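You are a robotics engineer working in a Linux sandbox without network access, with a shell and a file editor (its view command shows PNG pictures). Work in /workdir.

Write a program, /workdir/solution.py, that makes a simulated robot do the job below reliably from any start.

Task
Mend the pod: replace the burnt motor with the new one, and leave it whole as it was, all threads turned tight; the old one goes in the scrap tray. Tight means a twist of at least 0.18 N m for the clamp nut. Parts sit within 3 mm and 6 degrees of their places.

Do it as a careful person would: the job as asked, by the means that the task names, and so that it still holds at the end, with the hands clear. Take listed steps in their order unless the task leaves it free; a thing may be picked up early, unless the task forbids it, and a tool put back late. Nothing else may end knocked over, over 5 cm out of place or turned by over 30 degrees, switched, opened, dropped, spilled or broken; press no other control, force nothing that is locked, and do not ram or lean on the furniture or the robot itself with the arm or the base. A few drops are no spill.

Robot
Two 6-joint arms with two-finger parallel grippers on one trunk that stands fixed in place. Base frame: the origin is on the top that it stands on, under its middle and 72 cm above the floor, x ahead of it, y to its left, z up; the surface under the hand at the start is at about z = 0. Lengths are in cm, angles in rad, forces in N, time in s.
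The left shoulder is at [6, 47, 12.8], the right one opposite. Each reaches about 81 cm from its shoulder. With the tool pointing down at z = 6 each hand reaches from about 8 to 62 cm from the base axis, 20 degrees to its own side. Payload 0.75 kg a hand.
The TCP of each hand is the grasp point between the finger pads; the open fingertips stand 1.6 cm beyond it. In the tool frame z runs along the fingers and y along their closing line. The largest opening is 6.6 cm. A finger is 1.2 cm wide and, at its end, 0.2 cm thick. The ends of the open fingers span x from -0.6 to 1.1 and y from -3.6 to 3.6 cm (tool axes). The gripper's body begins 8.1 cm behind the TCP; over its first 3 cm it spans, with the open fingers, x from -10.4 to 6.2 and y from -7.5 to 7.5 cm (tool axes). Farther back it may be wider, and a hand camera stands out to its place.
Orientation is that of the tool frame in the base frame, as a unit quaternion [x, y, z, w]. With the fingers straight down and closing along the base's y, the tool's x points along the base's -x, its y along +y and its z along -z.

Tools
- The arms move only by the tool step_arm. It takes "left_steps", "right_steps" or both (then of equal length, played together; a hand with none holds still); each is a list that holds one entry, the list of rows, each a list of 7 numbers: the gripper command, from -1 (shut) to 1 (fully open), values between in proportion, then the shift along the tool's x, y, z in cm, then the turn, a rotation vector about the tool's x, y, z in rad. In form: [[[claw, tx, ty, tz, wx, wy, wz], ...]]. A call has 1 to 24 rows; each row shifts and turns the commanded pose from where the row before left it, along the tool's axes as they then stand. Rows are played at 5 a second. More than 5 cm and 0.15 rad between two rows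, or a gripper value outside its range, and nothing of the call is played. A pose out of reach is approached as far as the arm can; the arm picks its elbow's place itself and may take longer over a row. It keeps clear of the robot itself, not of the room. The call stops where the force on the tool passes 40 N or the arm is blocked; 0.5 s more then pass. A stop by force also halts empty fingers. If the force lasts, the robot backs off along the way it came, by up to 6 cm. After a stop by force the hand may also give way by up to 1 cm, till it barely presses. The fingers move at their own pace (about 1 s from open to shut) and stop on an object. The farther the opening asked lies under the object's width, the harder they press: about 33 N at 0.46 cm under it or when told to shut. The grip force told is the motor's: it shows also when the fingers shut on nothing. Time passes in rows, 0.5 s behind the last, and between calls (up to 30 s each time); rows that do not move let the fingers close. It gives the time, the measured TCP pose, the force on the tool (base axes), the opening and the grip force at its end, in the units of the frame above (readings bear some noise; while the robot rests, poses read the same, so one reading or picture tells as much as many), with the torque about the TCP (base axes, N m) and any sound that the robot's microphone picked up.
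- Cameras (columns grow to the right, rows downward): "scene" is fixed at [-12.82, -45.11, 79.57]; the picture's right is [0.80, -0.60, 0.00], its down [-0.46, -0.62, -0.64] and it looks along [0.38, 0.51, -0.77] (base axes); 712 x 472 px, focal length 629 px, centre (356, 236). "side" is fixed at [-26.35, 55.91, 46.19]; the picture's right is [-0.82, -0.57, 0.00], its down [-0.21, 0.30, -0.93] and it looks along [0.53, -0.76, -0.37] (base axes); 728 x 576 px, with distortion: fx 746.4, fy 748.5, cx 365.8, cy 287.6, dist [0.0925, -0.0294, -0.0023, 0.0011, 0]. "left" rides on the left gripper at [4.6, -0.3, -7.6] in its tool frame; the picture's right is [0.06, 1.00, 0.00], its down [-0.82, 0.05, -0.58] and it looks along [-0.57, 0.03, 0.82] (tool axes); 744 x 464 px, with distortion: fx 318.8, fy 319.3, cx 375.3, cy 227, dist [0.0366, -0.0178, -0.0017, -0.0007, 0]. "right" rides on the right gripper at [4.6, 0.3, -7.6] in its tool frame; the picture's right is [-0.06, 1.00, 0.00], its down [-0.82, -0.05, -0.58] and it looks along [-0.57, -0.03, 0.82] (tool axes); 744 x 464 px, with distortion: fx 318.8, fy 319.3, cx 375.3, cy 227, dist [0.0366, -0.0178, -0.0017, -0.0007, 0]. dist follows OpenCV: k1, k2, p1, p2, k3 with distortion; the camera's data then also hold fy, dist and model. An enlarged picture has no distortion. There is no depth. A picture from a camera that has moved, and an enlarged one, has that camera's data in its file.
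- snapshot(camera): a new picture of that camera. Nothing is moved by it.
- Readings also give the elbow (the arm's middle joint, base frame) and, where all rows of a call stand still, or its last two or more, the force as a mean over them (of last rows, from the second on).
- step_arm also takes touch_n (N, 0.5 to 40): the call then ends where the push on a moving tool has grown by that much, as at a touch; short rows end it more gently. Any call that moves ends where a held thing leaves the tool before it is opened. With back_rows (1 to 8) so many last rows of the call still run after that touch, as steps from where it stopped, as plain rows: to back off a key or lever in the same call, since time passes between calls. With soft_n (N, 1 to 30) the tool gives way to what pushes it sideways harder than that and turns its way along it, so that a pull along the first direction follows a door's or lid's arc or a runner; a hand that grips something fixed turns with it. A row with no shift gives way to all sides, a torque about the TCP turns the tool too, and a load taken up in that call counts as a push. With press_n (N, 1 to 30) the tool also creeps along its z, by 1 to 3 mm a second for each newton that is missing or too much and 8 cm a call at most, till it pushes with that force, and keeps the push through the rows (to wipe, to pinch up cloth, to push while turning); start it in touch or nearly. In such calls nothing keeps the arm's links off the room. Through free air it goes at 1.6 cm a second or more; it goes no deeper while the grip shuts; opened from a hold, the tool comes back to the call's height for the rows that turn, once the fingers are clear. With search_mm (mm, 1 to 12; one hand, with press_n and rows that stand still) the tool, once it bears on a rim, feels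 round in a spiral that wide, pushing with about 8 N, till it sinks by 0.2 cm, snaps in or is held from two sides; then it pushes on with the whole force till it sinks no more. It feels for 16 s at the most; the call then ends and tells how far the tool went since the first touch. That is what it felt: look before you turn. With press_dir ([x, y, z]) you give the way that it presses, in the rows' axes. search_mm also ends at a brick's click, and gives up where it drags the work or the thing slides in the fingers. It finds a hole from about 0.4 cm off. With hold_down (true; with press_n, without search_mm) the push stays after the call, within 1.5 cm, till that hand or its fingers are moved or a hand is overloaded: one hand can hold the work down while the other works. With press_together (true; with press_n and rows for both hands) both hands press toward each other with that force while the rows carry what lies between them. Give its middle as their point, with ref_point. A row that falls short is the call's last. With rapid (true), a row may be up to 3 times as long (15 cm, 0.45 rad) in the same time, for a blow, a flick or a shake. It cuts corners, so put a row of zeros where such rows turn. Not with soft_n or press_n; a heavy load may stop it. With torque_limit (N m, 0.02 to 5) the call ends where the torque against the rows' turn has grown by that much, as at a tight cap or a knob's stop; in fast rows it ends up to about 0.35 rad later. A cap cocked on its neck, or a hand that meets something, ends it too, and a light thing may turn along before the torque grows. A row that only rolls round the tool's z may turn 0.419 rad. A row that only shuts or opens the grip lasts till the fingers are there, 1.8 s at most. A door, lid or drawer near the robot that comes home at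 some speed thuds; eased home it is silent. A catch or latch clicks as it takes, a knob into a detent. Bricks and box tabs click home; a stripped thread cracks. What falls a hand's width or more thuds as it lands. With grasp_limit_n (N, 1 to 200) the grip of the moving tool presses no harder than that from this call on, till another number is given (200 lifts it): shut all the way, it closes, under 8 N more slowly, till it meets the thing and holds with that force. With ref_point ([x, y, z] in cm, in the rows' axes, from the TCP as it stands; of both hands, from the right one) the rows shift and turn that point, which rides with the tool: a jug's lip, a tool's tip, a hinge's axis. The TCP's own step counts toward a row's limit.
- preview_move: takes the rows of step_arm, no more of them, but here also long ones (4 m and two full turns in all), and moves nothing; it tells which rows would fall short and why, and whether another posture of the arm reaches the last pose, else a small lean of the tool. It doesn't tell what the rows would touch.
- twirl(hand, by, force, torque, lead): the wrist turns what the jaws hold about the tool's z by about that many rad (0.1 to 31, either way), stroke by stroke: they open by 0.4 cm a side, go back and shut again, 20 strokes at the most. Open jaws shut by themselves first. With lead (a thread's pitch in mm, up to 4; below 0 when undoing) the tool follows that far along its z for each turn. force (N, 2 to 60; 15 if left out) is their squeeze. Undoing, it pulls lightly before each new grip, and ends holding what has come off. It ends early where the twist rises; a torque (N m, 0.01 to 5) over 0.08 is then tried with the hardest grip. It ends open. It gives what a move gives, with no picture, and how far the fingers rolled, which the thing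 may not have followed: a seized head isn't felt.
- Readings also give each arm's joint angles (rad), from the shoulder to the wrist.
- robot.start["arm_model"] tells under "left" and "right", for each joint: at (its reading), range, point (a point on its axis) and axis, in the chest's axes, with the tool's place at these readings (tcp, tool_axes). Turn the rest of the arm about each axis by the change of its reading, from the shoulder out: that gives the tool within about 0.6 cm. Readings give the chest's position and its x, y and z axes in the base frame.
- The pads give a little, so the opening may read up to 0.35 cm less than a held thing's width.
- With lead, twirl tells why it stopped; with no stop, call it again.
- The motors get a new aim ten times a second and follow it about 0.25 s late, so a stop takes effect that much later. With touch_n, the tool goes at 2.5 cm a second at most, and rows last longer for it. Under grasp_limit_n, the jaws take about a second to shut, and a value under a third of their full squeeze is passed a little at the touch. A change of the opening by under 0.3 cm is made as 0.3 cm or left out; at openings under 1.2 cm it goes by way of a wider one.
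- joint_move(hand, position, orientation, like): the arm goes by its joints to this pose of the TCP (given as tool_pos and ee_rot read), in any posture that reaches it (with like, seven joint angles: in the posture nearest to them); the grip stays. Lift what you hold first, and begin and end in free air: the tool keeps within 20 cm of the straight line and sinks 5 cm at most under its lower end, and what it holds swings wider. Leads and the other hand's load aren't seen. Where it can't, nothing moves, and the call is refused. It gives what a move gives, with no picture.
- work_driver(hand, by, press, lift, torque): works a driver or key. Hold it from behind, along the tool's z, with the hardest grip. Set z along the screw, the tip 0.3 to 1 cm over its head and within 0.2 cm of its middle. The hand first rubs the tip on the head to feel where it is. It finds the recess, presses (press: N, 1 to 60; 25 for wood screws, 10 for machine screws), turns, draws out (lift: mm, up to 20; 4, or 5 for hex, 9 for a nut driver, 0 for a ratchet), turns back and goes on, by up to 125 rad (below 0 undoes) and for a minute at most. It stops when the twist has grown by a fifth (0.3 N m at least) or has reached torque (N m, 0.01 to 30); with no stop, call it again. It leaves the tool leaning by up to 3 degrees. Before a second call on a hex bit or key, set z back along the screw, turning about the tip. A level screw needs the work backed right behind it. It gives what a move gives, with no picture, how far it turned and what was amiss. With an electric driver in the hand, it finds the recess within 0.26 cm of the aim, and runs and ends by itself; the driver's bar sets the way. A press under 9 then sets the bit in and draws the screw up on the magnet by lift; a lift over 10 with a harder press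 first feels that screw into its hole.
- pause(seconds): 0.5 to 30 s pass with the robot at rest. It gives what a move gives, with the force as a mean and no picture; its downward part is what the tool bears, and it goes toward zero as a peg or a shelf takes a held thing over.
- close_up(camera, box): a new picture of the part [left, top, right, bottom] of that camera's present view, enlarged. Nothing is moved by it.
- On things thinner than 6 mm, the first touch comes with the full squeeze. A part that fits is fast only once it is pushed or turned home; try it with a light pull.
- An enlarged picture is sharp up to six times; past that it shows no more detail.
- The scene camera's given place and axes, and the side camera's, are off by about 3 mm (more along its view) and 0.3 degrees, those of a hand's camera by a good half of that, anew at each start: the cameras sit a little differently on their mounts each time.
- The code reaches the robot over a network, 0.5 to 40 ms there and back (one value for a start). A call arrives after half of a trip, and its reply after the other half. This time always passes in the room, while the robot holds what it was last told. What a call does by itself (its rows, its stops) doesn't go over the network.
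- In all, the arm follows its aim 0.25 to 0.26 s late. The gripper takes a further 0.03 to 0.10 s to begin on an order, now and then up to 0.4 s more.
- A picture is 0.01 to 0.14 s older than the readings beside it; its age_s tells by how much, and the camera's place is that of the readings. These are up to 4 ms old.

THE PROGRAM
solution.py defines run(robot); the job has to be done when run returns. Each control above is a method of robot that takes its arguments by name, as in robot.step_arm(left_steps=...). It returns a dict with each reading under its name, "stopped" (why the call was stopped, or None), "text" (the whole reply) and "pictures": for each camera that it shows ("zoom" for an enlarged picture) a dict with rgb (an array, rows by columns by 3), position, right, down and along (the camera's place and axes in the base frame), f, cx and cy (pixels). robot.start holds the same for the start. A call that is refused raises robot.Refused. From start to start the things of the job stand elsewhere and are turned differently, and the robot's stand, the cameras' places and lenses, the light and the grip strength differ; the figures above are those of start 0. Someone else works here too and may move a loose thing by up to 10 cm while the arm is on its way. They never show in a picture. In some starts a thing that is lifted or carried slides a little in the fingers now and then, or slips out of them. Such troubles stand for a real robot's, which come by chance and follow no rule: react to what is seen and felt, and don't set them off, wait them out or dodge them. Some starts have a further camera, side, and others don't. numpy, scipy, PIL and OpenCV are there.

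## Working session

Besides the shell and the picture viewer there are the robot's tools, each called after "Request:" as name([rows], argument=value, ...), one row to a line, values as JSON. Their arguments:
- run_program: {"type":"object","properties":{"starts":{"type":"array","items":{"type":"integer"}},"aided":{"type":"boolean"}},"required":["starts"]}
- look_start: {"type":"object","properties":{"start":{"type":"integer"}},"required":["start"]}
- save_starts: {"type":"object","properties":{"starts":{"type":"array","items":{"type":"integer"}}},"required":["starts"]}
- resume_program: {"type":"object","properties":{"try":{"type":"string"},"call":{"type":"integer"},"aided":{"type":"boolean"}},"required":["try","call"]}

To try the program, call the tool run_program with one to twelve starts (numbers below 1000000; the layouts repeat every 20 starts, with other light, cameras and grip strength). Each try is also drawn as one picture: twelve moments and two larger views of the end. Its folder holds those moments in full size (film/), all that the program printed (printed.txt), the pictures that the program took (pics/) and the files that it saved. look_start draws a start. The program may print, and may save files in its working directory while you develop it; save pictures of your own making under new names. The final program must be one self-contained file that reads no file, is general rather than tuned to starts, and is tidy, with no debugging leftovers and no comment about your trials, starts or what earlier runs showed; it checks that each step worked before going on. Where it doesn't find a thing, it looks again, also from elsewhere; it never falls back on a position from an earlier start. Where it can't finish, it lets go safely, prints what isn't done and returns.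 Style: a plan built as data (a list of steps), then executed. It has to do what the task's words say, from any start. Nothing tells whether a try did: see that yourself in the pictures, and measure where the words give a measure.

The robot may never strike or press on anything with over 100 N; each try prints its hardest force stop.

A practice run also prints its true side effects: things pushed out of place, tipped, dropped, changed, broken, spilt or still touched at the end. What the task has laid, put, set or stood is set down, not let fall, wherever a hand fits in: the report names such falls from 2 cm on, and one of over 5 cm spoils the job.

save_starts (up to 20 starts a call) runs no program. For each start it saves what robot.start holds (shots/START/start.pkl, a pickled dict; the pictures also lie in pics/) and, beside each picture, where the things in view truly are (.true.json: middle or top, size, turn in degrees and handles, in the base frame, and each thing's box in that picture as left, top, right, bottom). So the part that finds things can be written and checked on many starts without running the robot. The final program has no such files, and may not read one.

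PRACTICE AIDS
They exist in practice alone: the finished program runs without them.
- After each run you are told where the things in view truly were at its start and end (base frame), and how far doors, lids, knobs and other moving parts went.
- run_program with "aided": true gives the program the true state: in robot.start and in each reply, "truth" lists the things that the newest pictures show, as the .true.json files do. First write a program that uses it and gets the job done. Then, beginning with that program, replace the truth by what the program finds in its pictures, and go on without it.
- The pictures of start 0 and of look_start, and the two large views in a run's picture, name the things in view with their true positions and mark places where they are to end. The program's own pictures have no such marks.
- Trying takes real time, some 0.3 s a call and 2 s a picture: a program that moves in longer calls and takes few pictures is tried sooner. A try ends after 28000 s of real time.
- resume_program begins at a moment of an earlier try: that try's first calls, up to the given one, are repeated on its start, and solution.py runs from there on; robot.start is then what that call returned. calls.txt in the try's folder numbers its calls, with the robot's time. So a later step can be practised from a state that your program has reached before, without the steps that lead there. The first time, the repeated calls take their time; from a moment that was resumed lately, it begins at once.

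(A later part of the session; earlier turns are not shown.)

Request:
run_program(starts=[400,401,405,406,407,408,409,411,414,415,416,417])

```text
start 400: the program ran to its end; ended at 846 s after 597 calls; force stops 0; side effects: none; picture: runs/038_start400/film.png
truly, at the start (base frame, cm): new motor middle [19.9, -24.5, 3.1], turned 0.0 degrees; motor clamp middle [23.7, -6.0, 6.3], turned -90.0 degrees; clamp nut middle [26.5, -6.0, 6.9], turned -90.0 degrees; burnt motor middle [23.7, -6.6, 4.5], turned -90.0 degrees; scrap tray top [23.2, 13.5, 2.4], turned -90.0 degrees; drive pod base middle [25.7, -5.9, 5.4], turned -90.0 degrees; teal work board middle [27.7, -6.0, 1.5], turned -90.0 degrees; scrap tray middle [23.2, 13.5, 3.2], turned -90.0 degrees; pod leaflet middle [54.4, -6.0, 13.3], turned -90.0 degrees
truly, at the end (base frame, cm): new motor middle [23.7, -6.6, 4.5], turned -90.0 degrees; motor clamp middle [23.7, -6.0, 6.3], turned -91.0 degrees; clamp nut middle [26.5, -6.0, 6.9], turned -116.0 degrees; burnt motor middle [23.3, 13.6, 3.5], turned -89.0 degrees; scrap tray top [23.2, 13.5, 2.4], turned -90.0 degrees; scrap tray middle [23.2, 13.5, 3.2], turned -90.0 degrees; drive pod base middle [25.7, -5.9, 5.4], turned -91.0 degrees; teal work board middle [27.7, -6.0, 1.5], turned -90.0 degrees; pod leaflet middle [54.4, -6.0, 13.3], turned -90.0 degrees
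Trouble: fit the clamp: the clamp isn't seen where it should be
The nut is tightened with 0.36 N m.
Done.

start 401: the program ran to its end; ended at 711 s after 564 calls; force stops 0; side effects: none; picture: runs/038_start401/film.png
truly, at the start (base frame, cm): new motor middle [29.9, -24.5, 3.1], turned 0.0 degrees; motor clamp middle [33.7, -6.0, 6.3], turned -90.0 degrees; clamp nut middle [36.5, -6.0, 6.9], turned -90.0 degrees; burnt motor middle [33.7, -6.6, 4.5], turned -90.0 degrees; scrap tray top [33.2, 13.5, 2.4], turned -90.0 degrees; scrap tray middle [33.2, 13.5, 3.2], turned -90.0 degrees; drive pod base middle [35.7, -5.8, 5.4], turned -90.0 degrees; teal work board middle [37.7, -6.0, 1.5], turned -90.0 degrees; pod leaflet middle [64.7, -6.3, 13.3], turned -90.0 degrees
truly, at the end (base frame, cm): new motor middle [33.7, -6.6, 4.5], turned -90.0 degrees; motor clamp middle [33.7, -6.0, 6.3], turned -90.0 degrees; clamp nut middle [36.5, -6.0, 6.9], turned -125.0 degrees; burnt motor middle [33.3, 13.5, 3.5], turned -90.0 degrees; scrap tray top [33.2, 13.5, 2.4], turned -90.0 degrees; scrap tray middle [33.2, 13.5, 3.2], turned -90.0 degrees; drive pod base middle [35.7, -5.9, 5.4], turned -90.0 degrees; teal work board middle [37.7, -6.0, 1.5], turned -90.0 degrees
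The nut is tightened with 0.34 N m.
Done.

start 405: the program ran to its end; ended at 791 s after 649 calls; force stops 0; side effects: none; picture: runs/038_start405/film.png
truly, at the start (base frame, cm): new motor middle [24.9, -14.5, 3.1], turned 0.0 degrees; motor clamp middle [28.7, 4.0, 6.3], turned -90.0 degrees; clamp nut middle [31.5, 4.0, 6.9], turned -90.0 degrees; burnt motor middle [28.7, 3.4, 4.5], turned -90.0 degrees; scrap tray top [28.2, 23.5, 2.4], turned -90.0 degrees; scrap tray middle [28.2, 23.5, 3.2], turned -90.0 degrees; drive pod base middle [30.7, 4.1, 5.4], turned -90.0 degrees; teal work board middle [32.7, 4.0, 1.5], turned -90.0 degrees; pod leaflet middle [59.4, 4.0, 13.3], turned -90.0 degrees
truly, at the end (base frame, cm): new motor middle [28.6, 3.4, 4.5], turned -90.0 degrees; motor clamp middle [28.7, 4.0, 6.3], turned -90.0 degrees; clamp nut middle [31.5, 4.0, 6.9], turned -118.0 degrees; burnt motor middle [28.4, 23.5, 3.5], turned -90.0 degrees; scrap tray top [28.2, 23.5, 2.4], turned -90.0 degrees; scrap tray middle [28.2, 23.5, 3.2], turned -90.0 degrees; drive pod base middle [30.7, 4.2, 5.4], turned -90.0 degrees; teal work board middle [32.7, 4.0, 1.5], turned -90.0 degrees; pod leaflet middle [59.4, 4.0, 13.3], turned -90.0 degrees
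The nut is tightened with 0.34 N m.
Done.

start 406: the program ran to its end; ended at 759 s after 583 calls; force stops 0; side effects: none; picture: runs/038_start406/film.png
truly, at the start (base frame, cm): new motor middle [24.9, -9.5, 3.1], turned 0.0 degrees; motor clamp middle [28.7, 9.0, 6.3], turned -90.0 degrees; clamp nut middle [31.5, 9.0, 6.9], turned -90.0 degrees; burnt motor middle [28.7, 8.4, 4.5], turned -90.0 degrees; scrap tray top [28.2, 28.5, 2.4], turned -90.0 degrees; drive pod base middle [30.7, 9.2, 5.4], turned -90.0 degrees; teal work board middle [32.7, 9.0, 1.5], turned -90.0 degrees; scrap tray middle [28.2, 28.5, 3.2], turned -90.0 degrees; pod leaflet middle [59.4, 9.0, 13.3], turned -90.0 degrees
truly, at the end (base frame, cm): new motor middle [28.8, 8.4, 4.5], turned -89.0 degrees; motor clamp middle [28.7, 9.0, 6.3], turned -89.0 degrees; clamp nut middle [31.5, 9.0, 6.9], turned -113.0 degrees; burnt motor middle [28.2, 28.5, 3.5], turned -89.0 degrees; scrap tray top [28.2, 28.5, 2.4], turned -90.0 degrees; scrap tray middle [28.2, 28.5, 3.2], turned -90.0 degrees; drive pod base middle [30.7, 9.2, 5.4], turned -90.0 degrees; teal work board middle [32.7, 9.0, 1.5], turned -90.0 degrees; pod leaflet middle [59.4, 9.0, 13.3], turned -90.0 degrees
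The nut is tightened with 0.29 N m.
Done.

start 407: the program ran to its end; ended at 746 s after 585 calls; force stops 0; side effects: none; picture: runs/038_start407/film.png
truly, at the start (base frame, cm): new motor middle [19.9, -19.5, 3.1], turned 0.0 degrees; motor clamp middle [23.7, -1.0, 6.3], turned -90.0 degrees; clamp nut middle [26.5, -1.0, 6.9], turned -90.0 degrees; burnt motor middle [23.7, -1.6, 4.5], turned -90.0 degrees; scrap tray top [23.2, 18.5, 2.4], turned -90.0 degrees; drive pod base middle [25.7, -0.9, 5.4], turned -90.0 degrees; scrap tray middle [23.2, 18.5, 3.2], turned -90.0 degrees; teal work board middle [27.7, -1.0, 1.5], turned -90.0 degrees; pod leaflet middle [54.4, -1.0, 13.3], turned -90.0 degrees
truly, at the end (base frame, cm): new motor middle [23.7, -1.6, 4.5], turned -90.0 degrees; motor clamp middle [23.7, -1.1, 6.3], turned -91.0 degrees; clamp nut middle [26.5, -1.0, 6.9], turned -117.0 degrees; burnt motor middle [23.2, 18.5, 3.5], turned -91.0 degrees; scrap tray top [23.2, 18.5, 2.4], turned -90.0 degrees; scrap tray middle [23.2, 18.5, 3.2], turned -90.0 degrees; drive pod base middle [25.7, -0.9, 5.4], turned -91.0 degrees; teal work board middle [27.7, -1.0, 1.5], turned -90.0 degrees; pod leaflet middle [54.4, -1.0, 13.3], turned -90.0 degrees
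The nut is tightened with 0.36 N m.
Done.

start 408: the program ran to its end; ended at 689 s after 545 calls; force stops 0; side effects: none; picture: runs/038_start408/film.png
truly, at the start (base frame, cm): new motor middle [19.9, -19.5, 3.1], turned 0.0 degrees; motor clamp middle [23.7, -1.0, 6.3], turned -90.0 degrees; clamp nut middle [26.5, -1.0, 6.9], turned -90.0 degrees; burnt motor middle [23.7, -1.6, 4.5], turned -90.0 degrees; scrap tray top [23.2, 18.5, 2.4], turned -90.0 degrees; drive pod base middle [25.7, -0.9, 5.4], turned -90.0 degrees; teal work board middle [27.7, -1.0, 1.5], turned -90.0 degrees; scrap tray middle [23.2, 18.5, 3.2], turned -90.0 degrees; pod leaflet middle [54.4, -1.0, 13.3], turned -90.0 degrees
truly, at the end (base frame, cm): new motor middle [23.7, -1.6, 4.5], turned -90.0 degrees; motor clamp middle [23.6, -1.0, 6.3], turned -90.0 degrees; clamp nut middle [26.5, -1.0, 6.9], turned -134.0 degrees; burnt motor middle [23.2, 18.2, 3.5], turned -92.0 degrees; scrap tray top [23.2, 18.5, 2.4], turned -90.0 degrees; scrap tray middle [23.2, 18.5, 3.2], turned -90.0 degrees; drive pod base middle [25.7, -0.9, 5.4], turned -90.0 degrees; teal work board middle [27.7, -1.0, 1.5], turned -90.0 degrees; pod leaflet middle [54.4, -1.0, 13.3], turned -90.0 degrees
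The nut is tightened with 0.36 N m.
Done.

start 409: the program ran to its end; ended at 725 s after 579 calls; force stops 0; side effects: none; picture: runs/038_start409/film.png
truly, at the start (base frame, cm): new motor middle [19.9, -19.5, 3.1], turned 0.0 degrees; motor clamp middle [23.7, -1.0, 6.3], turned -90.0 degrees; clamp nut middle [26.5, -1.0, 6.9], turned -90.0 degrees; burnt motor middle [23.7, -1.6, 4.5], turned -90.0 degrees; scrap tray top [23.2, 18.5, 2.4], turned -90.0 degrees; scrap tray middle [23.2, 18.5, 3.2], turned -90.0 degrees; drive pod base middle [25.7, -0.9, 5.4], turned -90.0 degrees; teal work board middle [27.7, -1.0, 1.5], turned -90.0 degrees; pod leaflet middle [54.4, -1.0, 13.3], turned -90.0 degrees
truly, at the end (base frame, cm): new motor middle [23.8, -1.6, 4.5], turned -90.0 degrees; motor clamp middle [23.8, -1.0, 6.3], turned -90.0 degrees; clamp nut middle [26.5, -1.0, 6.9], turned -115.0 degrees; burnt motor middle [23.3, 18.4, 3.5], turned -90.0 degrees; scrap tray top [23.2, 18.5, 2.4], turned -90.0 degrees; scrap tray middle [23.2, 18.5, 3.2], turned -90.0 degrees; drive pod base middle [25.7, -0.9, 5.4], turned -90.0 degrees; teal work board middle [27.7, -1.0, 1.5], turned -90.0 degrees; pod leaflet middle [54.4, -1.0, 13.3], turned -90.0 degrees
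The nut is tightened with 0.34 N m.
Done.

start 411: the program ran to its end; ended at 706 s after 574 calls; force stops 0; side effects: none; picture: runs/038_start411/film.png
truly, at the start (base frame, cm): new motor middle [24.9, -19.5, 3.1], turned 0.0 degrees; motor clamp middle [28.7, -1.0, 6.3], turned -90.0 degrees; clamp nut middle [31.5, -1.0, 6.9], turned -90.0 degrees; burnt motor middle [28.7, -1.6, 4.5], turned -90.0 degrees; scrap tray top [28.2, 18.5, 2.4], turned -90.0 degrees; drive pod base middle [30.7, -0.9, 5.4], turned -90.0 degrees; scrap tray middle [28.2, 18.5, 3.2], turned -90.0 degrees; teal work board middle [32.7, -1.0, 1.5], turned -90.0 degrees; pod leaflet middle [59.4, -1.0, 13.3], turned -90.0 degrees
truly, at the end (base frame, cm): new motor middle [28.8, -1.6, 4.5], turned -90.0 degrees; motor clamp middle [28.7, -1.0, 6.3], turned -90.0 degrees; clamp nut middle [31.5, -1.0, 6.9], turned -116.0 degrees; burnt motor middle [28.2, 18.5, 3.5], turned -91.0 degrees; scrap tray top [28.2, 18.5, 2.4], turned -90.0 degrees; scrap tray middle [28.2, 18.5, 3.2], turned -90.0 degrees; drive pod base middle [30.7, -0.9, 5.4], turned -90.0 degrees; teal work board middle [32.7, -1.0, 1.5], turned -90.0 degrees
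The nut is tightened with 0.34 N m.
Done.

start 414: the program ran to its end; ended at 670 s after 531 calls; force stops 0; side effects: none; picture: runs/038_start414/film.png
truly, at the start (base frame, cm): new motor middle [19.9, -14.5, 3.1], turned 0.0 degrees; motor clamp middle [23.7, 4.0, 6.3], turned -90.0 degrees; clamp nut middle [26.5, 4.0, 6.9], turned -90.0 degrees; burnt motor middle [23.7, 3.4, 4.5], turned -90.0 degrees; scrap tray top [23.2, 23.5, 2.4], turned -90.0 degrees; drive pod base middle [25.7, 4.1, 5.4], turned -90.0 degrees; teal work board middle [27.7, 4.0, 1.5], turned -90.0 degrees; scrap tray middle [23.2, 23.5, 3.2], turned -90.0 degrees; pod leaflet middle [54.4, 4.0, 13.3], turned -90.0 degrees
truly, at the end (base frame, cm): new motor middle [23.7, 3.4, 4.5], turned -91.0 degrees; motor clamp middle [23.7, 4.0, 6.3], turned -91.0 degrees; clamp nut middle [26.5, 4.0, 6.9], turned -113.0 degrees; burnt motor middle [23.3, 23.4, 3.5], turned -91.0 degrees; scrap tray top [23.2, 23.5, 2.4], turned -90.0 degrees; scrap tray middle [23.2, 23.5, 3.2], turned -90.0 degrees; drive pod base middle [25.7, 4.1, 5.4], turned -91.0 degrees; teal work board middle [27.7, 4.0, 1.5], turned -90.0 degrees; pod leaflet middle [54.4, 4.0, 13.3], turned -90.0 degrees
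The nut is tightened with 0.40 N m.
Done.

start 415: the program ran to its end; ended at 760 s after 583 calls; force stops 0; side effects: none; picture: runs/038_start415/film.png
truly, at the start (base frame, cm): new motor middle [19.9, -24.5, 3.1], turned 0.0 degrees; motor clamp middle [23.7, -6.0, 6.3], turned -90.0 degrees; clamp nut middle [26.5, -6.0, 6.9], turned -90.0 degrees; burnt motor middle [23.7, -6.6, 4.5], turned -90.0 degrees; scrap tray top [23.2, 13.5, 2.4], turned -90.0 degrees; drive pod base middle [25.7, -5.9, 5.4], turned -90.0 degrees; scrap tray middle [23.2, 13.5, 3.2], turned -90.0 degrees; teal work board middle [27.7, -6.0, 1.5], turned -90.0 degrees; pod leaflet middle [54.4, -6.0, 13.3], turned -90.0 degrees
truly, at the end (base frame, cm): new motor middle [23.7, -6.6, 4.5], turned -90.0 degrees; motor clamp middle [23.8, -6.1, 6.3], turned -91.0 degrees; clamp nut middle [26.5, -6.0, 6.9], turned -121.0 degrees; burnt motor middle [23.3, 13.5, 3.5], turned -90.0 degrees; scrap tray top [23.2, 13.5, 2.4], turned -90.0 degrees; scrap tray middle [23.2, 13.5, 3.2], turned -90.0 degrees; drive pod base middle [25.7, -5.9, 5.4], turned -91.0 degrees; teal work board middle [27.7, -6.0, 1.5], turned -90.0 degrees; pod leaflet middle [54.4, -6.0, 13.3], turned -90.0 degrees
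Trouble: fit the new motor: the new motor isn't seen where it should be
The nut is tightened with 0.35 N m.
Done.

start 416: the program ran to its end; ended at 685 s after 556 calls; force stops 0; side effects: none; picture: runs/038_start416/film.png
truly, at the start (base frame, cm): new motor middle [24.9, -24.5, 3.1], turned 0.0 degrees; motor clamp middle [28.7, -6.0, 6.3], turned -90.0 degrees; clamp nut middle [31.5, -6.0, 6.9], turned -90.0 degrees; burnt motor middle [28.7, -6.6, 4.5], turned -90.0 degrees; scrap tray top [28.2, 13.5, 2.4], turned -90.0 degrees; scrap tray middle [28.2, 13.5, 3.2], turned -90.0 degrees; drive pod base middle [30.7, -5.9, 5.4], turned -90.0 degrees; teal work board middle [32.7, -6.0, 1.5], turned -90.0 degrees; pod leaflet middle [59.4, -6.0, 13.3], turned -90.0 degrees
truly, at the end (base frame, cm): new motor middle [28.8, -6.6, 4.5], turned -91.0 degrees; motor clamp middle [28.7, -6.1, 6.3], turned -90.0 degrees; clamp nut middle [31.5, -6.0, 6.9], turned -138.0 degrees; burnt motor middle [28.4, 13.7, 3.5], turned -89.0 degrees; scrap tray top [28.2, 13.5, 2.4], turned -90.0 degrees; scrap tray middle [28.2, 13.5, 3.2], turned -90.0 degrees; drive pod base middle [30.7, -5.9, 5.4], turned -91.0 degrees; teal work board middle [32.7, -6.0, 1.5], turned -90.0 degrees; pod leaflet middle [59.4, -6.0, 13.3], turned -90.0 degrees
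The nut is tightened with 0.36 N m.
Done.

start 417: the program ran to its end; ended at 915 s after 663 calls; force stops 0; side effects: none; picture: runs/038_start417/film.png
truly, at the start (base frame, cm): new motor middle [29.9, -19.5, 3.1], turned 0.0 degrees; motor clamp middle [33.7, -1.0, 6.3], turned -90.0 degrees; clamp nut middle [36.5, -1.0, 6.9], turned -90.0 degrees; burnt motor middle [33.7, -1.6, 4.5], turned -90.0 degrees; scrap tray top [33.2, 18.5, 2.4], turned -90.0 degrees; scrap tray middle [33.2, 18.5, 3.2], turned -90.0 degrees; drive pod base middle [35.7, -0.9, 5.4], turned -90.0 degrees; teal work board middle [37.7, -1.0, 1.5], turned -90.0 degrees; pod leaflet middle [64.4, -1.0, 13.3], turned -90.0 degrees
truly, at the end (base frame, cm): new motor middle [33.7, -1.5, 4.5], turned -90.0 degrees; motor clamp middle [33.8, -1.0, 6.3], turned -91.0 degrees; clamp nut middle [36.5, -1.0, 6.9], turned -115.0 degrees; burnt motor middle [33.3, 18.5, 3.5], turned -76.0 degrees; scrap tray top [33.2, 18.6, 2.4], turned -90.0 degrees; scrap tray middle [33.2, 18.6, 3.2], turned -90.0 degrees; drive pod base middle [35.7, -0.8, 5.4], turned -90.0 degrees; teal work board middle [37.7, -1.0, 1.5], turned -90.0 degrees
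Trouble: lay the burnt motor in the scrap tray: the burnt motor left the fingers
Trouble: lay the burnt motor in the scrap tray: the burnt motor isn't seen where it should be
The nut is tightened with 0.34 N m.
Done.
```

Request:
run_program(starts=[422,423,424,430,432,433,438,439,441,445,446,457])

```text
start 422: the program ran to its end; ended at 679 s after 523 calls; force stops 0; side effects: none; picture: runs/039_start422/film.png
truly, at the start (base frame, cm): new motor middle [19.9, -19.5, 3.1], turned 0.0 degrees; motor clamp middle [23.7, -1.0, 6.3], turned -90.0 degrees; clamp nut middle [26.5, -1.0, 6.9], turned -90.0 degrees; burnt motor middle [23.7, -1.6, 4.5], turned -90.0 degrees; scrap tray top [23.2, 18.5, 2.4], turned -90.0 degrees; scrap tray middle [23.2, 18.5, 3.2], turned -90.0 degrees; drive pod base middle [25.7, -0.9, 5.4], turned -90.0 degrees; teal work board middle [27.7, -1.0, 1.5], turned -90.0 degrees; pod leaflet middle [54.4, -1.0, 13.3], turned -90.0 degrees
truly, at the end (base frame, cm): new motor middle [23.7, -1.5, 4.5], turned -90.0 degrees; motor clamp middle [23.7, -1.0, 6.3], turned -91.0 degrees; clamp nut middle [26.5, -1.0, 6.9], turned -131.0 degrees; burnt motor middle [23.3, 18.4, 3.5], turned -90.0 degrees; scrap tray top [23.2, 18.5, 2.4], turned -90.0 degrees; scrap tray middle [23.2, 18.5, 3.2], turned -90.0 degrees; drive pod base middle [25.7, -0.8, 5.4], turned -91.0 degrees; teal work board middle [27.7, -1.0, 1.5], turned -90.0 degrees; pod leaflet middle [54.4, -1.0, 13.3], turned -90.0 degrees
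The nut is tightened with 0.35 N m.
Done.

start 423: the program ran to its end; ended at 848 s after 625 calls; force stops 0; side effects: none; picture: runs/039_start423/film.png
truly, at the start (base frame, cm): new motor middle [19.9, -19.5, 3.1], turned 0.0 degrees; motor clamp middle [23.7, -1.0, 6.3], turned -90.0 degrees; clamp nut middle [26.5, -1.0, 6.9], turned -90.0 degrees; burnt motor middle [23.7, -1.6, 4.5], turned -90.0 degrees; scrap tray top [23.2, 18.5, 2.4], turned -90.0 degrees; drive pod base middle [25.7, -0.9, 5.4], turned -90.0 degrees; scrap tray middle [23.2, 18.5, 3.2], turned -90.0 degrees; teal work board middle [27.7, -1.0, 1.5], turned -90.0 degrees; pod leaflet middle [54.4, -1.0, 13.3], turned -90.0 degrees
truly, at the end (base frame, cm): new motor middle [23.7, -1.6, 4.5], turned -90.0 degrees; motor clamp middle [23.7, -1.1, 6.3], turned -91.0 degrees; clamp nut middle [26.5, -1.0, 6.9], turned -125.0 degrees; burnt motor middle [23.3, 18.5, 3.5], turned -90.0 degrees; scrap tray top [23.2, 18.5, 2.4], turned -90.0 degrees; scrap tray middle [23.2, 18.5, 3.2], turned -90.0 degrees; drive pod base middle [25.7, -0.9, 5.4], turned -91.0 degrees; teal work board middle [27.7, -1.0, 1.5], turned -90.0 degrees; pod leaflet middle [54.4, -1.0, 13.3], turned -90.0 degrees
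Trouble: fit the new motor: the new motor isn't seen where it should be
The nut is tightened with 0.33 N m.
Done.

start 424: the program ran to its end; ended at 685 s after 537 calls; force stops 0; side effects: none; picture: runs/039_start424/film.png
truly, at the start (base frame, cm): new motor middle [19.9, -24.5, 3.1], turned 0.0 degrees; motor clamp middle [23.7, -6.0, 6.3], turned -90.0 degrees; clamp nut middle [26.5, -6.0, 6.9], turned -90.0 degrees; burnt motor middle [23.7, -6.6, 4.5], turned -90.0 degrees; scrap tray top [23.2, 13.5, 2.4], turned -90.0 degrees; drive pod base middle [25.7, -5.9, 5.4], turned -90.0 degrees; teal work board middle [27.7, -6.0, 1.5], turned -90.0 degrees; scrap tray middle [23.2, 13.5, 3.2], turned -90.0 degrees; pod leaflet middle [54.4, -6.0, 13.3], turned -90.0 degrees
truly, at the end (base frame, cm): new motor middle [23.7, -6.6, 4.5], turned -90.0 degrees; motor clamp middle [23.7, -6.0, 6.3], turned -91.0 degrees; clamp nut middle [26.5, -6.0, 6.9], turned -127.0 degrees; burnt motor middle [23.3, 13.4, 3.5], turned -89.0 degrees; scrap tray top [23.2, 13.5, 2.4], turned -90.0 degrees; scrap tray middle [23.2, 13.5, 3.2], turned -90.0 degrees; drive pod base middle [25.7, -5.9, 5.4], turned -91.0 degrees; teal work board middle [27.7, -6.0, 1.5], turned -90.0 degrees; pod leaflet middle [54.4, -6.0, 13.3], turned -90.0 degrees
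The nut is tightened with 0.35 N m.
Done.

start 430: the program ran to its end; ended at 717 s after 586 calls; force stops 0; side effects: none; picture: runs/039_start430/film.png
truly, at the start (base frame, cm): new motor middle [19.9, -19.5, 3.1], turned 0.0 degrees; motor clamp middle [23.7, -1.0, 6.3], turned -90.0 degrees; clamp nut middle [26.5, -1.0, 6.9], turned -90.0 degrees; burnt motor middle [23.7, -1.6, 4.5], turned -90.0 degrees; scrap tray top [23.2, 18.5, 2.4], turned -90.0 degrees; scrap tray middle [23.2, 18.5, 3.2], turned -90.0 degrees; drive pod base middle [25.7, -0.9, 5.4], turned -90.0 degrees; teal work board middle [27.7, -1.0, 1.5], turned -90.0 degrees; pod leaflet middle [54.4, -1.0, 13.3], turned -90.0 degrees
truly, at the end (base frame, cm): new motor middle [23.7, -1.6, 4.5], turned -91.0 degrees; motor clamp middle [23.6, -1.0, 6.3], turned -90.0 degrees; clamp nut middle [26.5, -1.0, 6.9], turned -135.0 degrees; burnt motor middle [23.2, 18.4, 3.5], turned -90.0 degrees; scrap tray top [23.2, 18.5, 2.4], turned -90.0 degrees; scrap tray middle [23.2, 18.5, 3.2], turned -90.0 degrees; drive pod base middle [25.7, -0.9, 5.4], turned -90.0 degrees; teal work board middle [27.7, -1.0, 1.5], turned -90.0 degrees; pod leaflet middle [54.4, -1.0, 13.3], turned -90.0 degrees
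The nut is tightened with 0.34 N m.
Done.

start 432: the program ran to its end; ended at 1091 s after 792 calls; force stops 0; side effects: none; picture: runs/039_start432/film.png
truly, at the start (base frame, cm): new motor middle [19.9, -19.5, 3.1], turned 0.0 degrees; motor clamp middle [23.7, -1.0, 6.3], turned -90.0 degrees; clamp nut middle [26.5, -1.0, 6.9], turned -90.0 degrees; burnt motor middle [23.7, -1.6, 4.5], turned -90.0 degrees; scrap tray top [23.2, 18.5, 2.4], turned -90.0 degrees; drive pod base middle [25.7, -0.9, 5.4], turned -90.0 degrees; scrap tray middle [23.2, 18.5, 3.2], turned -90.0 degrees; teal work board middle [27.7, -1.0, 1.5], turned -90.0 degrees; pod leaflet middle [54.4, -1.0, 13.3], turned -90.0 degrees
truly, at the end (base frame, cm): new motor middle [23.7, -1.6, 4.5], turned -91.0 degrees; motor clamp middle [23.6, -1.0, 6.3], turned -91.0 degrees; clamp nut middle [26.5, -1.0, 6.9], turned 5.0 degrees; burnt motor middle [23.3, 18.6, 3.5], turned -88.0 degrees; scrap tray top [23.2, 18.5, 2.4], turned -90.0 degrees; scrap tray middle [23.2, 18.5, 3.2], turned -90.0 degrees; drive pod base middle [25.7, -0.9, 5.4], turned -91.0 degrees; teal work board middle [27.7, -1.0, 1.5], turned -90.0 degrees; pod leaflet middle [54.4, -1.0, 13.3], turned -90.0 degrees
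Trouble: screw the clamp nut on: the nut left the fingers
Trouble: screw the clamp nut on: the nut isn't seen where it should be
Trouble: screw the clamp nut on: the nut leaves the fingers no way down
Trouble: screw the clamp nut on: the nut leaves the fingers no way down
The nut is tightened with 0.33 N m.
Done.

start 433: the program ran to its end; ended at 703 s after 556 calls; force stops 0; side effects: none; picture: runs/039_start433/film.png
truly, at the start (base frame, cm): new motor middle [19.9, -19.5, 3.1], turned 0.0 degrees; motor clamp middle [23.7, -1.0, 6.3], turned -90.0 degrees; clamp nut middle [26.5, -1.0, 6.9], turned -90.0 degrees; burnt motor middle [23.7, -1.6, 4.5], turned -90.0 degrees; scrap tray top [23.2, 18.5, 2.4], turned -90.0 degrees; drive pod base middle [25.7, -0.9, 5.4], turned -90.0 degrees; scrap tray middle [23.2, 18.5, 3.2], turned -90.0 degrees; teal work board middle [27.7, -1.0, 1.5], turned -90.0 degrees; pod leaflet middle [54.4, -1.0, 13.3], turned -90.0 degrees
truly, at the end (base frame, cm): new motor middle [23.7, -1.6, 4.5], turned -90.0 degrees; motor clamp middle [23.7, -1.0, 6.3], turned -90.0 degrees; clamp nut middle [26.5, -1.0, 6.9], turned -127.0 degrees; burnt motor middle [23.3, 18.5, 3.5], turned -90.0 degrees; scrap tray top [23.2, 18.5, 2.4], turned -90.0 degrees; scrap tray middle [23.2, 18.5, 3.2], turned -90.0 degrees; drive pod base middle [25.7, -0.9, 5.4], turned -90.0 degrees; teal work board middle [27.7, -1.0, 1.5], turned -90.0 degrees; pod leaflet middle [54.4, -1.0, 13.3], turned -90.0 degrees
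The nut is tightened with 0.40 N m.
Done.

start 438: the program ran to its end; ended at 806 s after 643 calls; force stops 0; side effects: none; picture: runs/039_start438/film.png
truly, at the start (base frame, cm): new motor middle [29.9, -19.5, 3.1], turned 0.0 degrees; motor clamp middle [33.7, -1.0, 6.3], turned -90.0 degrees; clamp nut middle [36.5, -1.0, 6.9], turned -90.0 degrees; burnt motor middle [33.7, -1.6, 4.5], turned -90.0 degrees; scrap tray top [33.2, 18.5, 2.4], turned -90.0 degrees; scrap tray middle [33.2, 18.5, 3.2], turned -90.0 degrees; drive pod base middle [35.7, -0.9, 5.4], turned -90.0 degrees; teal work board middle [37.7, -1.0, 1.5], turned -90.0 degrees; pod leaflet middle [64.4, -1.0, 13.3], turned -90.0 degrees
truly, at the end (base frame, cm): new motor middle [33.7, -1.5, 4.5], turned -90.0 degrees; motor clamp middle [33.7, -1.0, 6.3], turned -91.0 degrees; clamp nut middle [36.5, -1.0, 6.9], turned -94.0 degrees; burnt motor middle [33.2, 18.5, 3.5], turned -89.0 degrees; scrap tray top [33.2, 18.5, 2.4], turned -90.0 degrees; scrap tray middle [33.2, 18.5, 3.2], turned -90.0 degrees; drive pod base middle [35.7, -0.8, 5.4], turned -91.0 degrees; teal work board middle [37.7, -1.0, 1.5], turned -90.0 degrees
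Trouble: screw the clamp nut on: the nut left the fingers
The nut is tightened with 0.37 N m.
Done.

start 439: the program ran to its end; ended at 681 s after 542 calls; force stops 0; side effects: none; picture: runs/039_start439/film.png
truly, at the start (base frame, cm): new motor middle [19.9, -19.5, 3.1], turned 0.0 degrees; motor clamp middle [23.7, -1.0, 6.3], turned -90.0 degrees; clamp nut middle [26.5, -1.0, 6.9], turned -90.0 degrees; burnt motor middle [23.7, -1.6, 4.5], turned -90.0 degrees; scrap tray top [23.2, 18.5, 2.4], turned -90.0 degrees; drive pod base middle [25.7, -0.9, 5.4], turned -90.0 degrees; scrap tray middle [23.2, 18.5, 3.2], turned -90.0 degrees; teal work board middle [27.7, -1.0, 1.5], turned -90.0 degrees; pod leaflet middle [54.4, -1.0, 13.3], turned -90.0 degrees
truly, at the end (base frame, cm): new motor middle [23.7, -1.6, 4.5], turned -90.0 degrees; motor clamp middle [23.7, -1.1, 6.3], turned -91.0 degrees; clamp nut middle [26.5, -1.0, 6.9], turned -113.0 degrees; burnt motor middle [23.3, 18.4, 3.5], turned -90.0 degrees; scrap tray top [23.2, 18.5, 2.4], turned -90.0 degrees; scrap tray middle [23.2, 18.5, 3.2], turned -90.0 degrees; drive pod base middle [25.7, -0.9, 5.4], turned -91.0 degrees; teal work board middle [27.7, -1.0, 1.5], turned -90.0 degrees; pod leaflet middle [54.4, -1.0, 13.3], turned -90.0 degrees
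The nut is tightened with 0.36 N m.
Done.

start 441: the program ran to its end; ended at 747 s after 575 calls; force stops 0; side effects: none; picture: runs/039_start441/film.png
truly, at the start (base frame, cm): new motor middle [29.9, -24.5, 3.1], turned 0.0 degrees; motor clamp middle [33.7, -6.0, 6.3], turned -90.0 degrees; clamp nut middle [36.5, -6.0, 6.9], turned -90.0 degrees; burnt motor middle [33.7, -6.6, 4.5], turned -90.0 degrees; scrap tray top [33.2, 13.5, 2.4], turned -90.0 degrees; drive pod base middle [35.7, -5.9, 5.4], turned -90.0 degrees; scrap tray middle [33.2, 13.5, 3.2], turned -90.0 degrees; teal work board middle [37.7, -6.0, 1.5], turned -90.0 degrees; pod leaflet middle [64.7, -6.3, 13.3], turned -90.0 degrees
truly, at the end (base frame, cm): new motor middle [33.7, -6.5, 4.5], turned -91.0 degrees; motor clamp middle [33.8, -6.0, 6.3], turned -90.0 degrees; clamp nut middle [36.5, -6.0, 6.9], turned -129.0 degrees; burnt motor middle [33.2, 13.5, 3.5], turned -90.0 degrees; scrap tray top [33.2, 13.5, 2.4], turned -90.0 degrees; scrap tray middle [33.2, 13.5, 3.2], turned -90.0 degrees; drive pod base middle [35.7, -5.8, 5.4], turned -91.0 degrees; teal work board middle [37.7, -6.0, 1.5], turned -90.0 degrees
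Trouble: fit the new motor: the new motor isn't seen where it should be
Trouble: fit the new motor: the new motor left the fingers
The nut is tightened with 0.40 N m.
Done.

start 445: the program ran to its end; ended at 836 s after 626 calls; force stops 0; side effects: none; picture: runs/039_start445/film.png
truly, at the start (base frame, cm): new motor middle [24.9, -14.5, 3.1], turned 0.0 degrees; motor clamp middle [28.7, 4.0, 6.3], turned -90.0 degrees; clamp nut middle [31.5, 4.0, 6.9], turned -90.0 degrees; burnt motor middle [28.7, 3.4, 4.5], turned -90.0 degrees; scrap tray top [28.2, 23.5, 2.4], turned -90.0 degrees; scrap tray middle [28.2, 23.5, 3.2], turned -90.0 degrees; drive pod base middle [30.7, 4.1, 5.4], turned -90.0 degrees; teal work board middle [32.7, 4.0, 1.5], turned -90.0 degrees; pod leaflet middle [59.4, 4.0, 13.3], turned -90.0 degrees
truly, at the end (base frame, cm): new motor middle [28.7, 3.4, 4.5], turned -90.0 degrees; motor clamp middle [28.7, 3.9, 6.3], turned -90.0 degrees; clamp nut middle [31.5, 3.9, 6.9], turned -120.0 degrees; burnt motor middle [28.3, 23.5, 3.5], turned -90.0 degrees; scrap tray top [28.2, 23.5, 2.4], turned -90.0 degrees; scrap tray middle [28.2, 23.5, 3.2], turned -90.0 degrees; drive pod base middle [30.7, 4.1, 5.4], turned -90.0 degrees; teal work board middle [32.7, 4.0, 1.5], turned -90.0 degrees; pod leaflet middle [59.4, 4.0, 13.3], turned -90.0 degrees
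Trouble: fit the clamp: the clamp isn't seen where it should be
Trouble: fit the clamp: the clamp left the fingers
The nut is tightened with 0.36 N m.
Done.

start 446: the program ran to its end; ended at 711 s after 563 calls; force stops 0; side effects: none; picture: runs/039_start446/film.png
truly, at the start (base frame, cm): new motor middle [24.9, -9.5, 3.1], turned 0.0 degrees; motor clamp middle [28.7, 9.0, 6.3], turned -90.0 degrees; clamp nut middle [31.5, 9.0, 6.9], turned -90.0 degrees; burnt motor middle [28.7, 8.4, 4.5], turned -90.0 degrees; scrap tray top [28.2, 28.5, 2.4], turned -90.0 degrees; drive pod base middle [30.7, 9.1, 5.4], turned -90.0 degrees; teal work board middle [32.7, 9.0, 1.5], turned -90.0 degrees; scrap tray middle [28.2, 28.5, 3.2], turned -90.0 degrees; pod leaflet middle [59.4, 9.0, 13.3], turned -90.0 degrees
truly, at the end (base frame, cm): new motor middle [28.7, 8.5, 4.5], turned -91.0 degrees; motor clamp middle [28.7, 9.0, 6.3], turned -91.0 degrees; clamp nut middle [31.5, 9.0, 6.9], turned -116.0 degrees; burnt motor middle [28.3, 28.5, 3.5], turned -89.0 degrees; scrap tray top [28.2, 28.5, 2.4], turned -90.0 degrees; scrap tray middle [28.2, 28.5, 3.2], turned -90.0 degrees; drive pod base middle [30.7, 9.1, 5.4], turned -90.0 degrees; teal work board middle [32.7, 9.0, 1.5], turned -90.0 degrees; pod leaflet middle [59.4, 9.0, 13.3], turned -90.0 degrees
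The nut is tightened with 0.38 N m.
Done.

start 457: the program ran to its end; ended at 777 s after 605 calls; force stops 0; side effects: none; picture: runs/039_start457/film.png
truly, at the start (base frame, cm): new motor middle [29.9, -19.5, 3.1], turned 0.0 degrees; motor clamp middle [33.7, -1.0, 6.3], turned -90.0 degrees; clamp nut middle [36.5, -1.0, 6.9], turned -90.0 degrees; burnt motor middle [33.7, -1.6, 4.5], turned -90.0 degrees; scrap tray top [33.2, 18.5, 2.4], turned -90.0 degrees; scrap tray middle [33.2, 18.5, 3.2], turned -90.0 degrees; drive pod base middle [35.7, -0.8, 5.4], turned -90.0 degrees; teal work board middle [37.7, -1.0, 1.5], turned -90.0 degrees; pod leaflet middle [64.4, -1.0, 13.3], turned -90.0 degrees
truly, at the end (base frame, cm): new motor middle [33.8, -1.5, 4.5], turned -90.0 degrees; motor clamp middle [33.7, -1.0, 6.3], turned -90.0 degrees; clamp nut middle [36.6, -0.9, 6.9], turned -170.0 degrees; burnt motor middle [33.2, 18.5, 3.5], turned -91.0 degrees; scrap tray top [33.2, 18.5, 2.4], turned -90.0 degrees; scrap tray middle [33.2, 18.5, 3.2], turned -90.0 degrees; drive pod base middle [35.8, -0.8, 5.4], turned -90.0 degrees; teal work board middle [37.7, -1.0, 1.5], turned -90.0 degrees
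The nut is tightened with 0.39 N m.
Done.
```

```bash
cd /workdir; for s in 417 400 415; do echo == $s; ls runs/038_start$s/pics | grep png | tr '\n' ' ' | cut -c1-1500; echo; done
```

```text
== 417
000_left.png 000_right.png 000_scene.png 000_side.png 001_scene.png 002_scene.png 003_scene.png 004_zoom.png 005_zoom.png 006_zoom.png 007_zoom.png 008_zoom.png 009_zoom.png 010_zoom.png 014_right.png 015_right.png 016_right.png 020_right.png 030_right.png 040_right.png 050_right.png 069_right.png 082_right.png 093_right.png 100_right.png 109_right.png 110_right.png 115_right.png 119_right.png 131_right.png 143_right.png 146_right.png 170_right.png 181_right.png 193_left.png 194_left.png 197_left.png 201_left.png 238_left.png 239_zoom.png 243_left.png 248_left.png 251_left.png 254_left.png 259_left.png 263_left.png 267_left.png 299_left.png 323_left.png 324_zoom.png 328_left.png 330_left.png 345_left.png 348_left.png 359_left.png 374_right.png 376_right.png 394_right.png 404_right.png 416_right.png 422_right.png 434_right.png 436_right.png 446_right.png 455_right.png 474_right.png 477_right.png 484_right.png 496_right.png 498_right.png 507_right.png 512_right.png 533_right.png 542_right.png 551_right.png 559_right.png 561_right.png 571_right.png 576_right.png 589_right.png 602_right.png 619_right.png 628_right.png 645_right.png 658_right.png 679_right.png 708_right.png 

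== 400
000_left.png 000_right.png 000_scene.png 000_side.png 001_scene.png 002_scene.png 003_scene.png 004_zoom.png 005_zoom.png 006_zoom.png 007_zoom.png 008_zoom.png 009_zoom.png 010_zoom.png 014_right.png 015_right.png 016_right.png 020_right.png 025_right.png 038_right.png 049_right.png 070_right.png 087_right.png 093_right.png 100_right.png 119_right.png 120_right.png 125_right.png 127_right.png 137_right.png 149_right.png 155_right.png 175_right.png 186_right.png 195_right.png 204_right.png 226_right.png 228_right.png 241_right.png 252_right.png 256_right.png 278_right.png 280_right.png 291_right.png 297_right.png 305_right.png 318_right.png 320_right.png 329_right.png 333_right.png 336_right.png 340_right.png 345_right.png 350_right.png 381_right.png 403_right.png 404_zoom.png 407_right.png 411_right.png 416_right.png 417_right.png 432_right.png 438_right.png 450_right.png 456_right.png 467_right.png 469_right.png 478_right.png 483_right.png 499_right.png 506_right.png 511_right.png 519_right.png 521_right.png 526_right.png 538_right.png 546_right.png 555_right.png 564_right.png 572_right.png 591_right.png 608_right.png 636_right.png 

== 415
000_left.png 000_right.png 000_scene.png 000_side.png 001_scene.png 002_scene.png 003_scene.png 004_zoom.png 005_zoom.png 006_zoom.png 007_zoom.png 008_zoom.png 009_zoom.png 010_zoom.png 014_right.png 015_right.png 016_right.png 020_right.png 026_right.png 038_right.png 055_right.png 076_right.png 086_right.png 101_right.png 110_right.png 123_right.png 124_right.png 130_right.png 132_right.png 144_right.png 156_right.png 159_right.png 179_right.png 190_right.png 201_right.png 208_right.png 231_right.png 233_right.png 243_right.png 256_right.png 259_right.png 263_right.png 267_right.png 272_right.png 279_right.png 298_right.png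 312_right.png 324_right.png 336_right.png 348_right.png 350_right.png 360_right.png 371_right.png 388_right.png 399_right.png 411_right.png 423_right.png 425_right.png 435_right.png 437_right.png 456_right.png 459_right.png 465_right.png 477_right.png 485_right.png 494_right.png 496_right.png 502_right.png 512_right.png 527_right.png 536_right.png 547_right.png 565_right.png 585_right.png 605_right.png 631_right.png 
```

```bash
cd /workdir; python3 - <<'E'
import cv2,glob,numpy as np
ims=[]
for r in ['039_start432','039_start438','039_start441','039_start445','038_start417','039_start457','039_start422','039_start423']:
    f=sorted(p for p in glob.glob('runs/%s/pics/*.png'%r) if 'left' in p or 'right' in p)[-1]
    im=cv2.imread(f)[10:330,190:570]; im=cv2.resize(im,None,fx=1.2,fy=1.2,interpolation=cv2.INTER_CUBIC)
    cv2.putText(im,r[-3:],(6,24),0,0.8,(0,255,255),2); ims.append(im)
cv2.imwrite('w/t2.png',np.vstack([np.hstack(ims[i:i+4]) for i in (0,4)]))
E
ls runs/039_start432/pics | grep png | tr '\n' ' ' | cut -c900-2200
```

```text
om.png 464_right.png 465_zoom.png 470_right.png 473_right.png 479_right.png 493_right.png 516_right.png 519_right.png 523_right.png 545_right.png 546_zoom.png 547_zoom.png 550_right.png 553_right.png 576_right.png 577_zoom.png 578_zoom.png 579_zoom.png 583_right.png 590_right.png 612_right.png 631_right.png 634_right.png 635_zoom.png 636_zoom.png 640_right.png 645_right.png 648_right.png 669_right.png 682_right.png 685_right.png 691_right.png 709_right.png 721_right.png 724_right.png 730_right.png 739_right.png 741_right.png 747_right.png 757_right.png 775_right.png 783_right.png 792_right.png 797_right.png 808_right.png 821_right.png 847_right.png 
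```

View /workdir/w/t2.png

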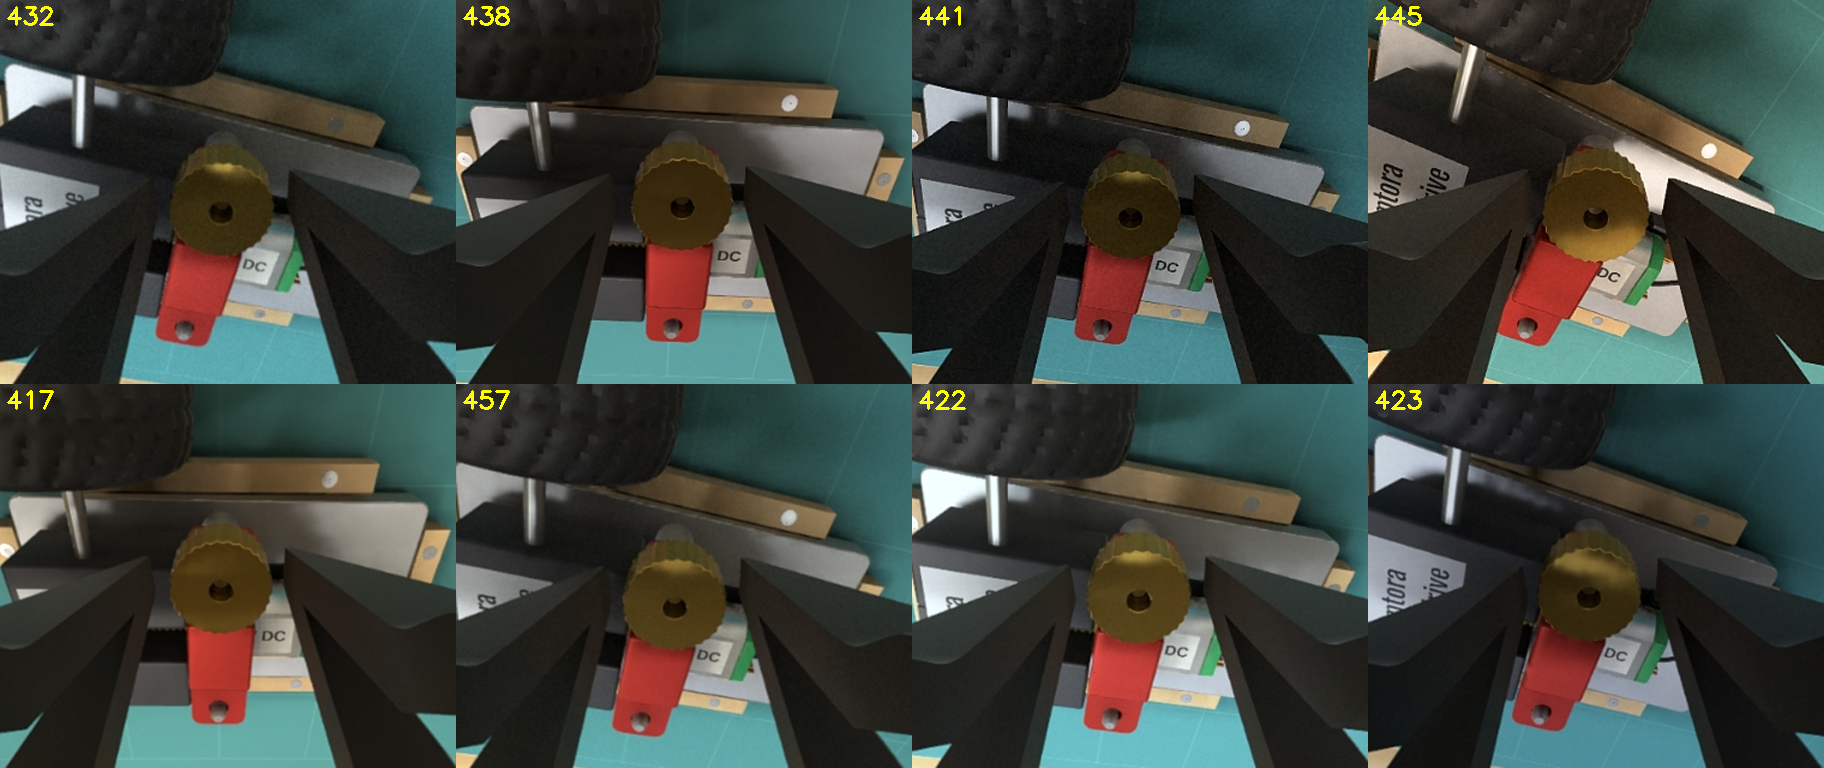

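```bash
cd /workdir; python3 - <<'E'
import cv2,glob,numpy as np
ims=[]
for n in [464,470,473,479,493,516,519,523,545,550,553,576,583,590,612,631]:
    f=glob.glob('runs/039_start432/pics/%03d_*.png'%n)[0]
    im=cv2.resize(cv2.imread(f),(465,290)); cv2.putText(im,str(n),(6,24),0,0.8,(0,255,255),2); ims.append(im)
cv2.imwrite('w/t2.png',np.vstack([np.hstack(ims[i:i+4]) for i in range(0,16,4)]))
E
cmp solution.py runs/039_start432/solution.py && cmp solution.py runs/038_start400/solution.py && echo same; grep -n "#" solution.py | cut -c1-150; grep -h Trouble runs/03[89]*/printed.txt | sed 's/.*: //' | sort | uniq -c; grep -l "left the fingers" runs/03[89]*/printed.txt | wc -l; grep -l "isn't seen" runs/03[89]*/printed.txt | wc -l; grep -h tightened runs/03[89]*/printed.txt | sort | sed -n '1p;$p'
```

```text
same
10:# ---------------------------------------------------------------- geometry
82:# ---------------------------------------------------------------- shapes of the things
181:# The leaflet leans back from the board's far edge.
184:# The pod's frame stands on the mat under the middle of the clamp; y runs along the motor to the gearbox.
203:# Each part's frame lies in the middle of its underside.
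220:# How high the nut stands over its seat where it leaves the thread, and how far it rises in a turn.
222:# The turn that leaves a part's outline much the same.
225:# Lines along the new motor's label: three through its print, then two through its blank margins.
227:# Circles on the nut's underside: the inner ones lie on its collar, the outer ones about the collar's edge.
235:# ---------------------------------------------------------------- pictures and fitting
247:# A shadow gap or a reflection, not a clean edge, lies between these colours.
396:        # Shadows and highlights upset the brightness, so it counts little where the hues differ.
399:        # A mirror may be the lighter or the darker side; a dark thing takes on any hue; brass may glare white.
507:# ---------------------------------------------------------------- the arms
535:        # The last joint is counted about the tool's z on either arm.
793:# ---------------------------------------------------------------- what is known of the bench
795:# The colours by which a thing is spotted, and about where on the thing they lie.
799:# How far a thing may be off its expected pose: along and about the base's axes.
976:# ---------------------------------------------------------------- the job
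987:# A motor is held by its sides, or where they lie against something, by its ends above the shaft.
996:# The ways to hold each part, in its own frame.
1009:# Heights over its seat at which a part is looked at and lined up on its way down.
1011:# Where each hand looks from when it searches the board: x, y to its own side, and how far it is turned inward.
1016:# Twists of the nut in N m: where it begins to bear on the clamp, and what it has to reach.
1052:    # ---- finding things
1130:    # ---- looking from close by
1183:    # ---- moving
1241:    # ---- handling parts
1409:    # ---- the nut
1469:    # ---- the steps
      1 the burnt motor isn't seen where it should be
      1 the burnt motor left the fingers
      2 the clamp isn't seen where it should be
      1 the clamp left the fingers
      3 the new motor isn't seen where it should be
      1 the new motor left the fingers
      1 the nut isn't seen where it should be
      2 the nut leaves the fingers no way down
      2 the nut left the fingers
5
7
The nut is tightened with 0.29 N m.
The nut is tightened with 0.40 N m.
```

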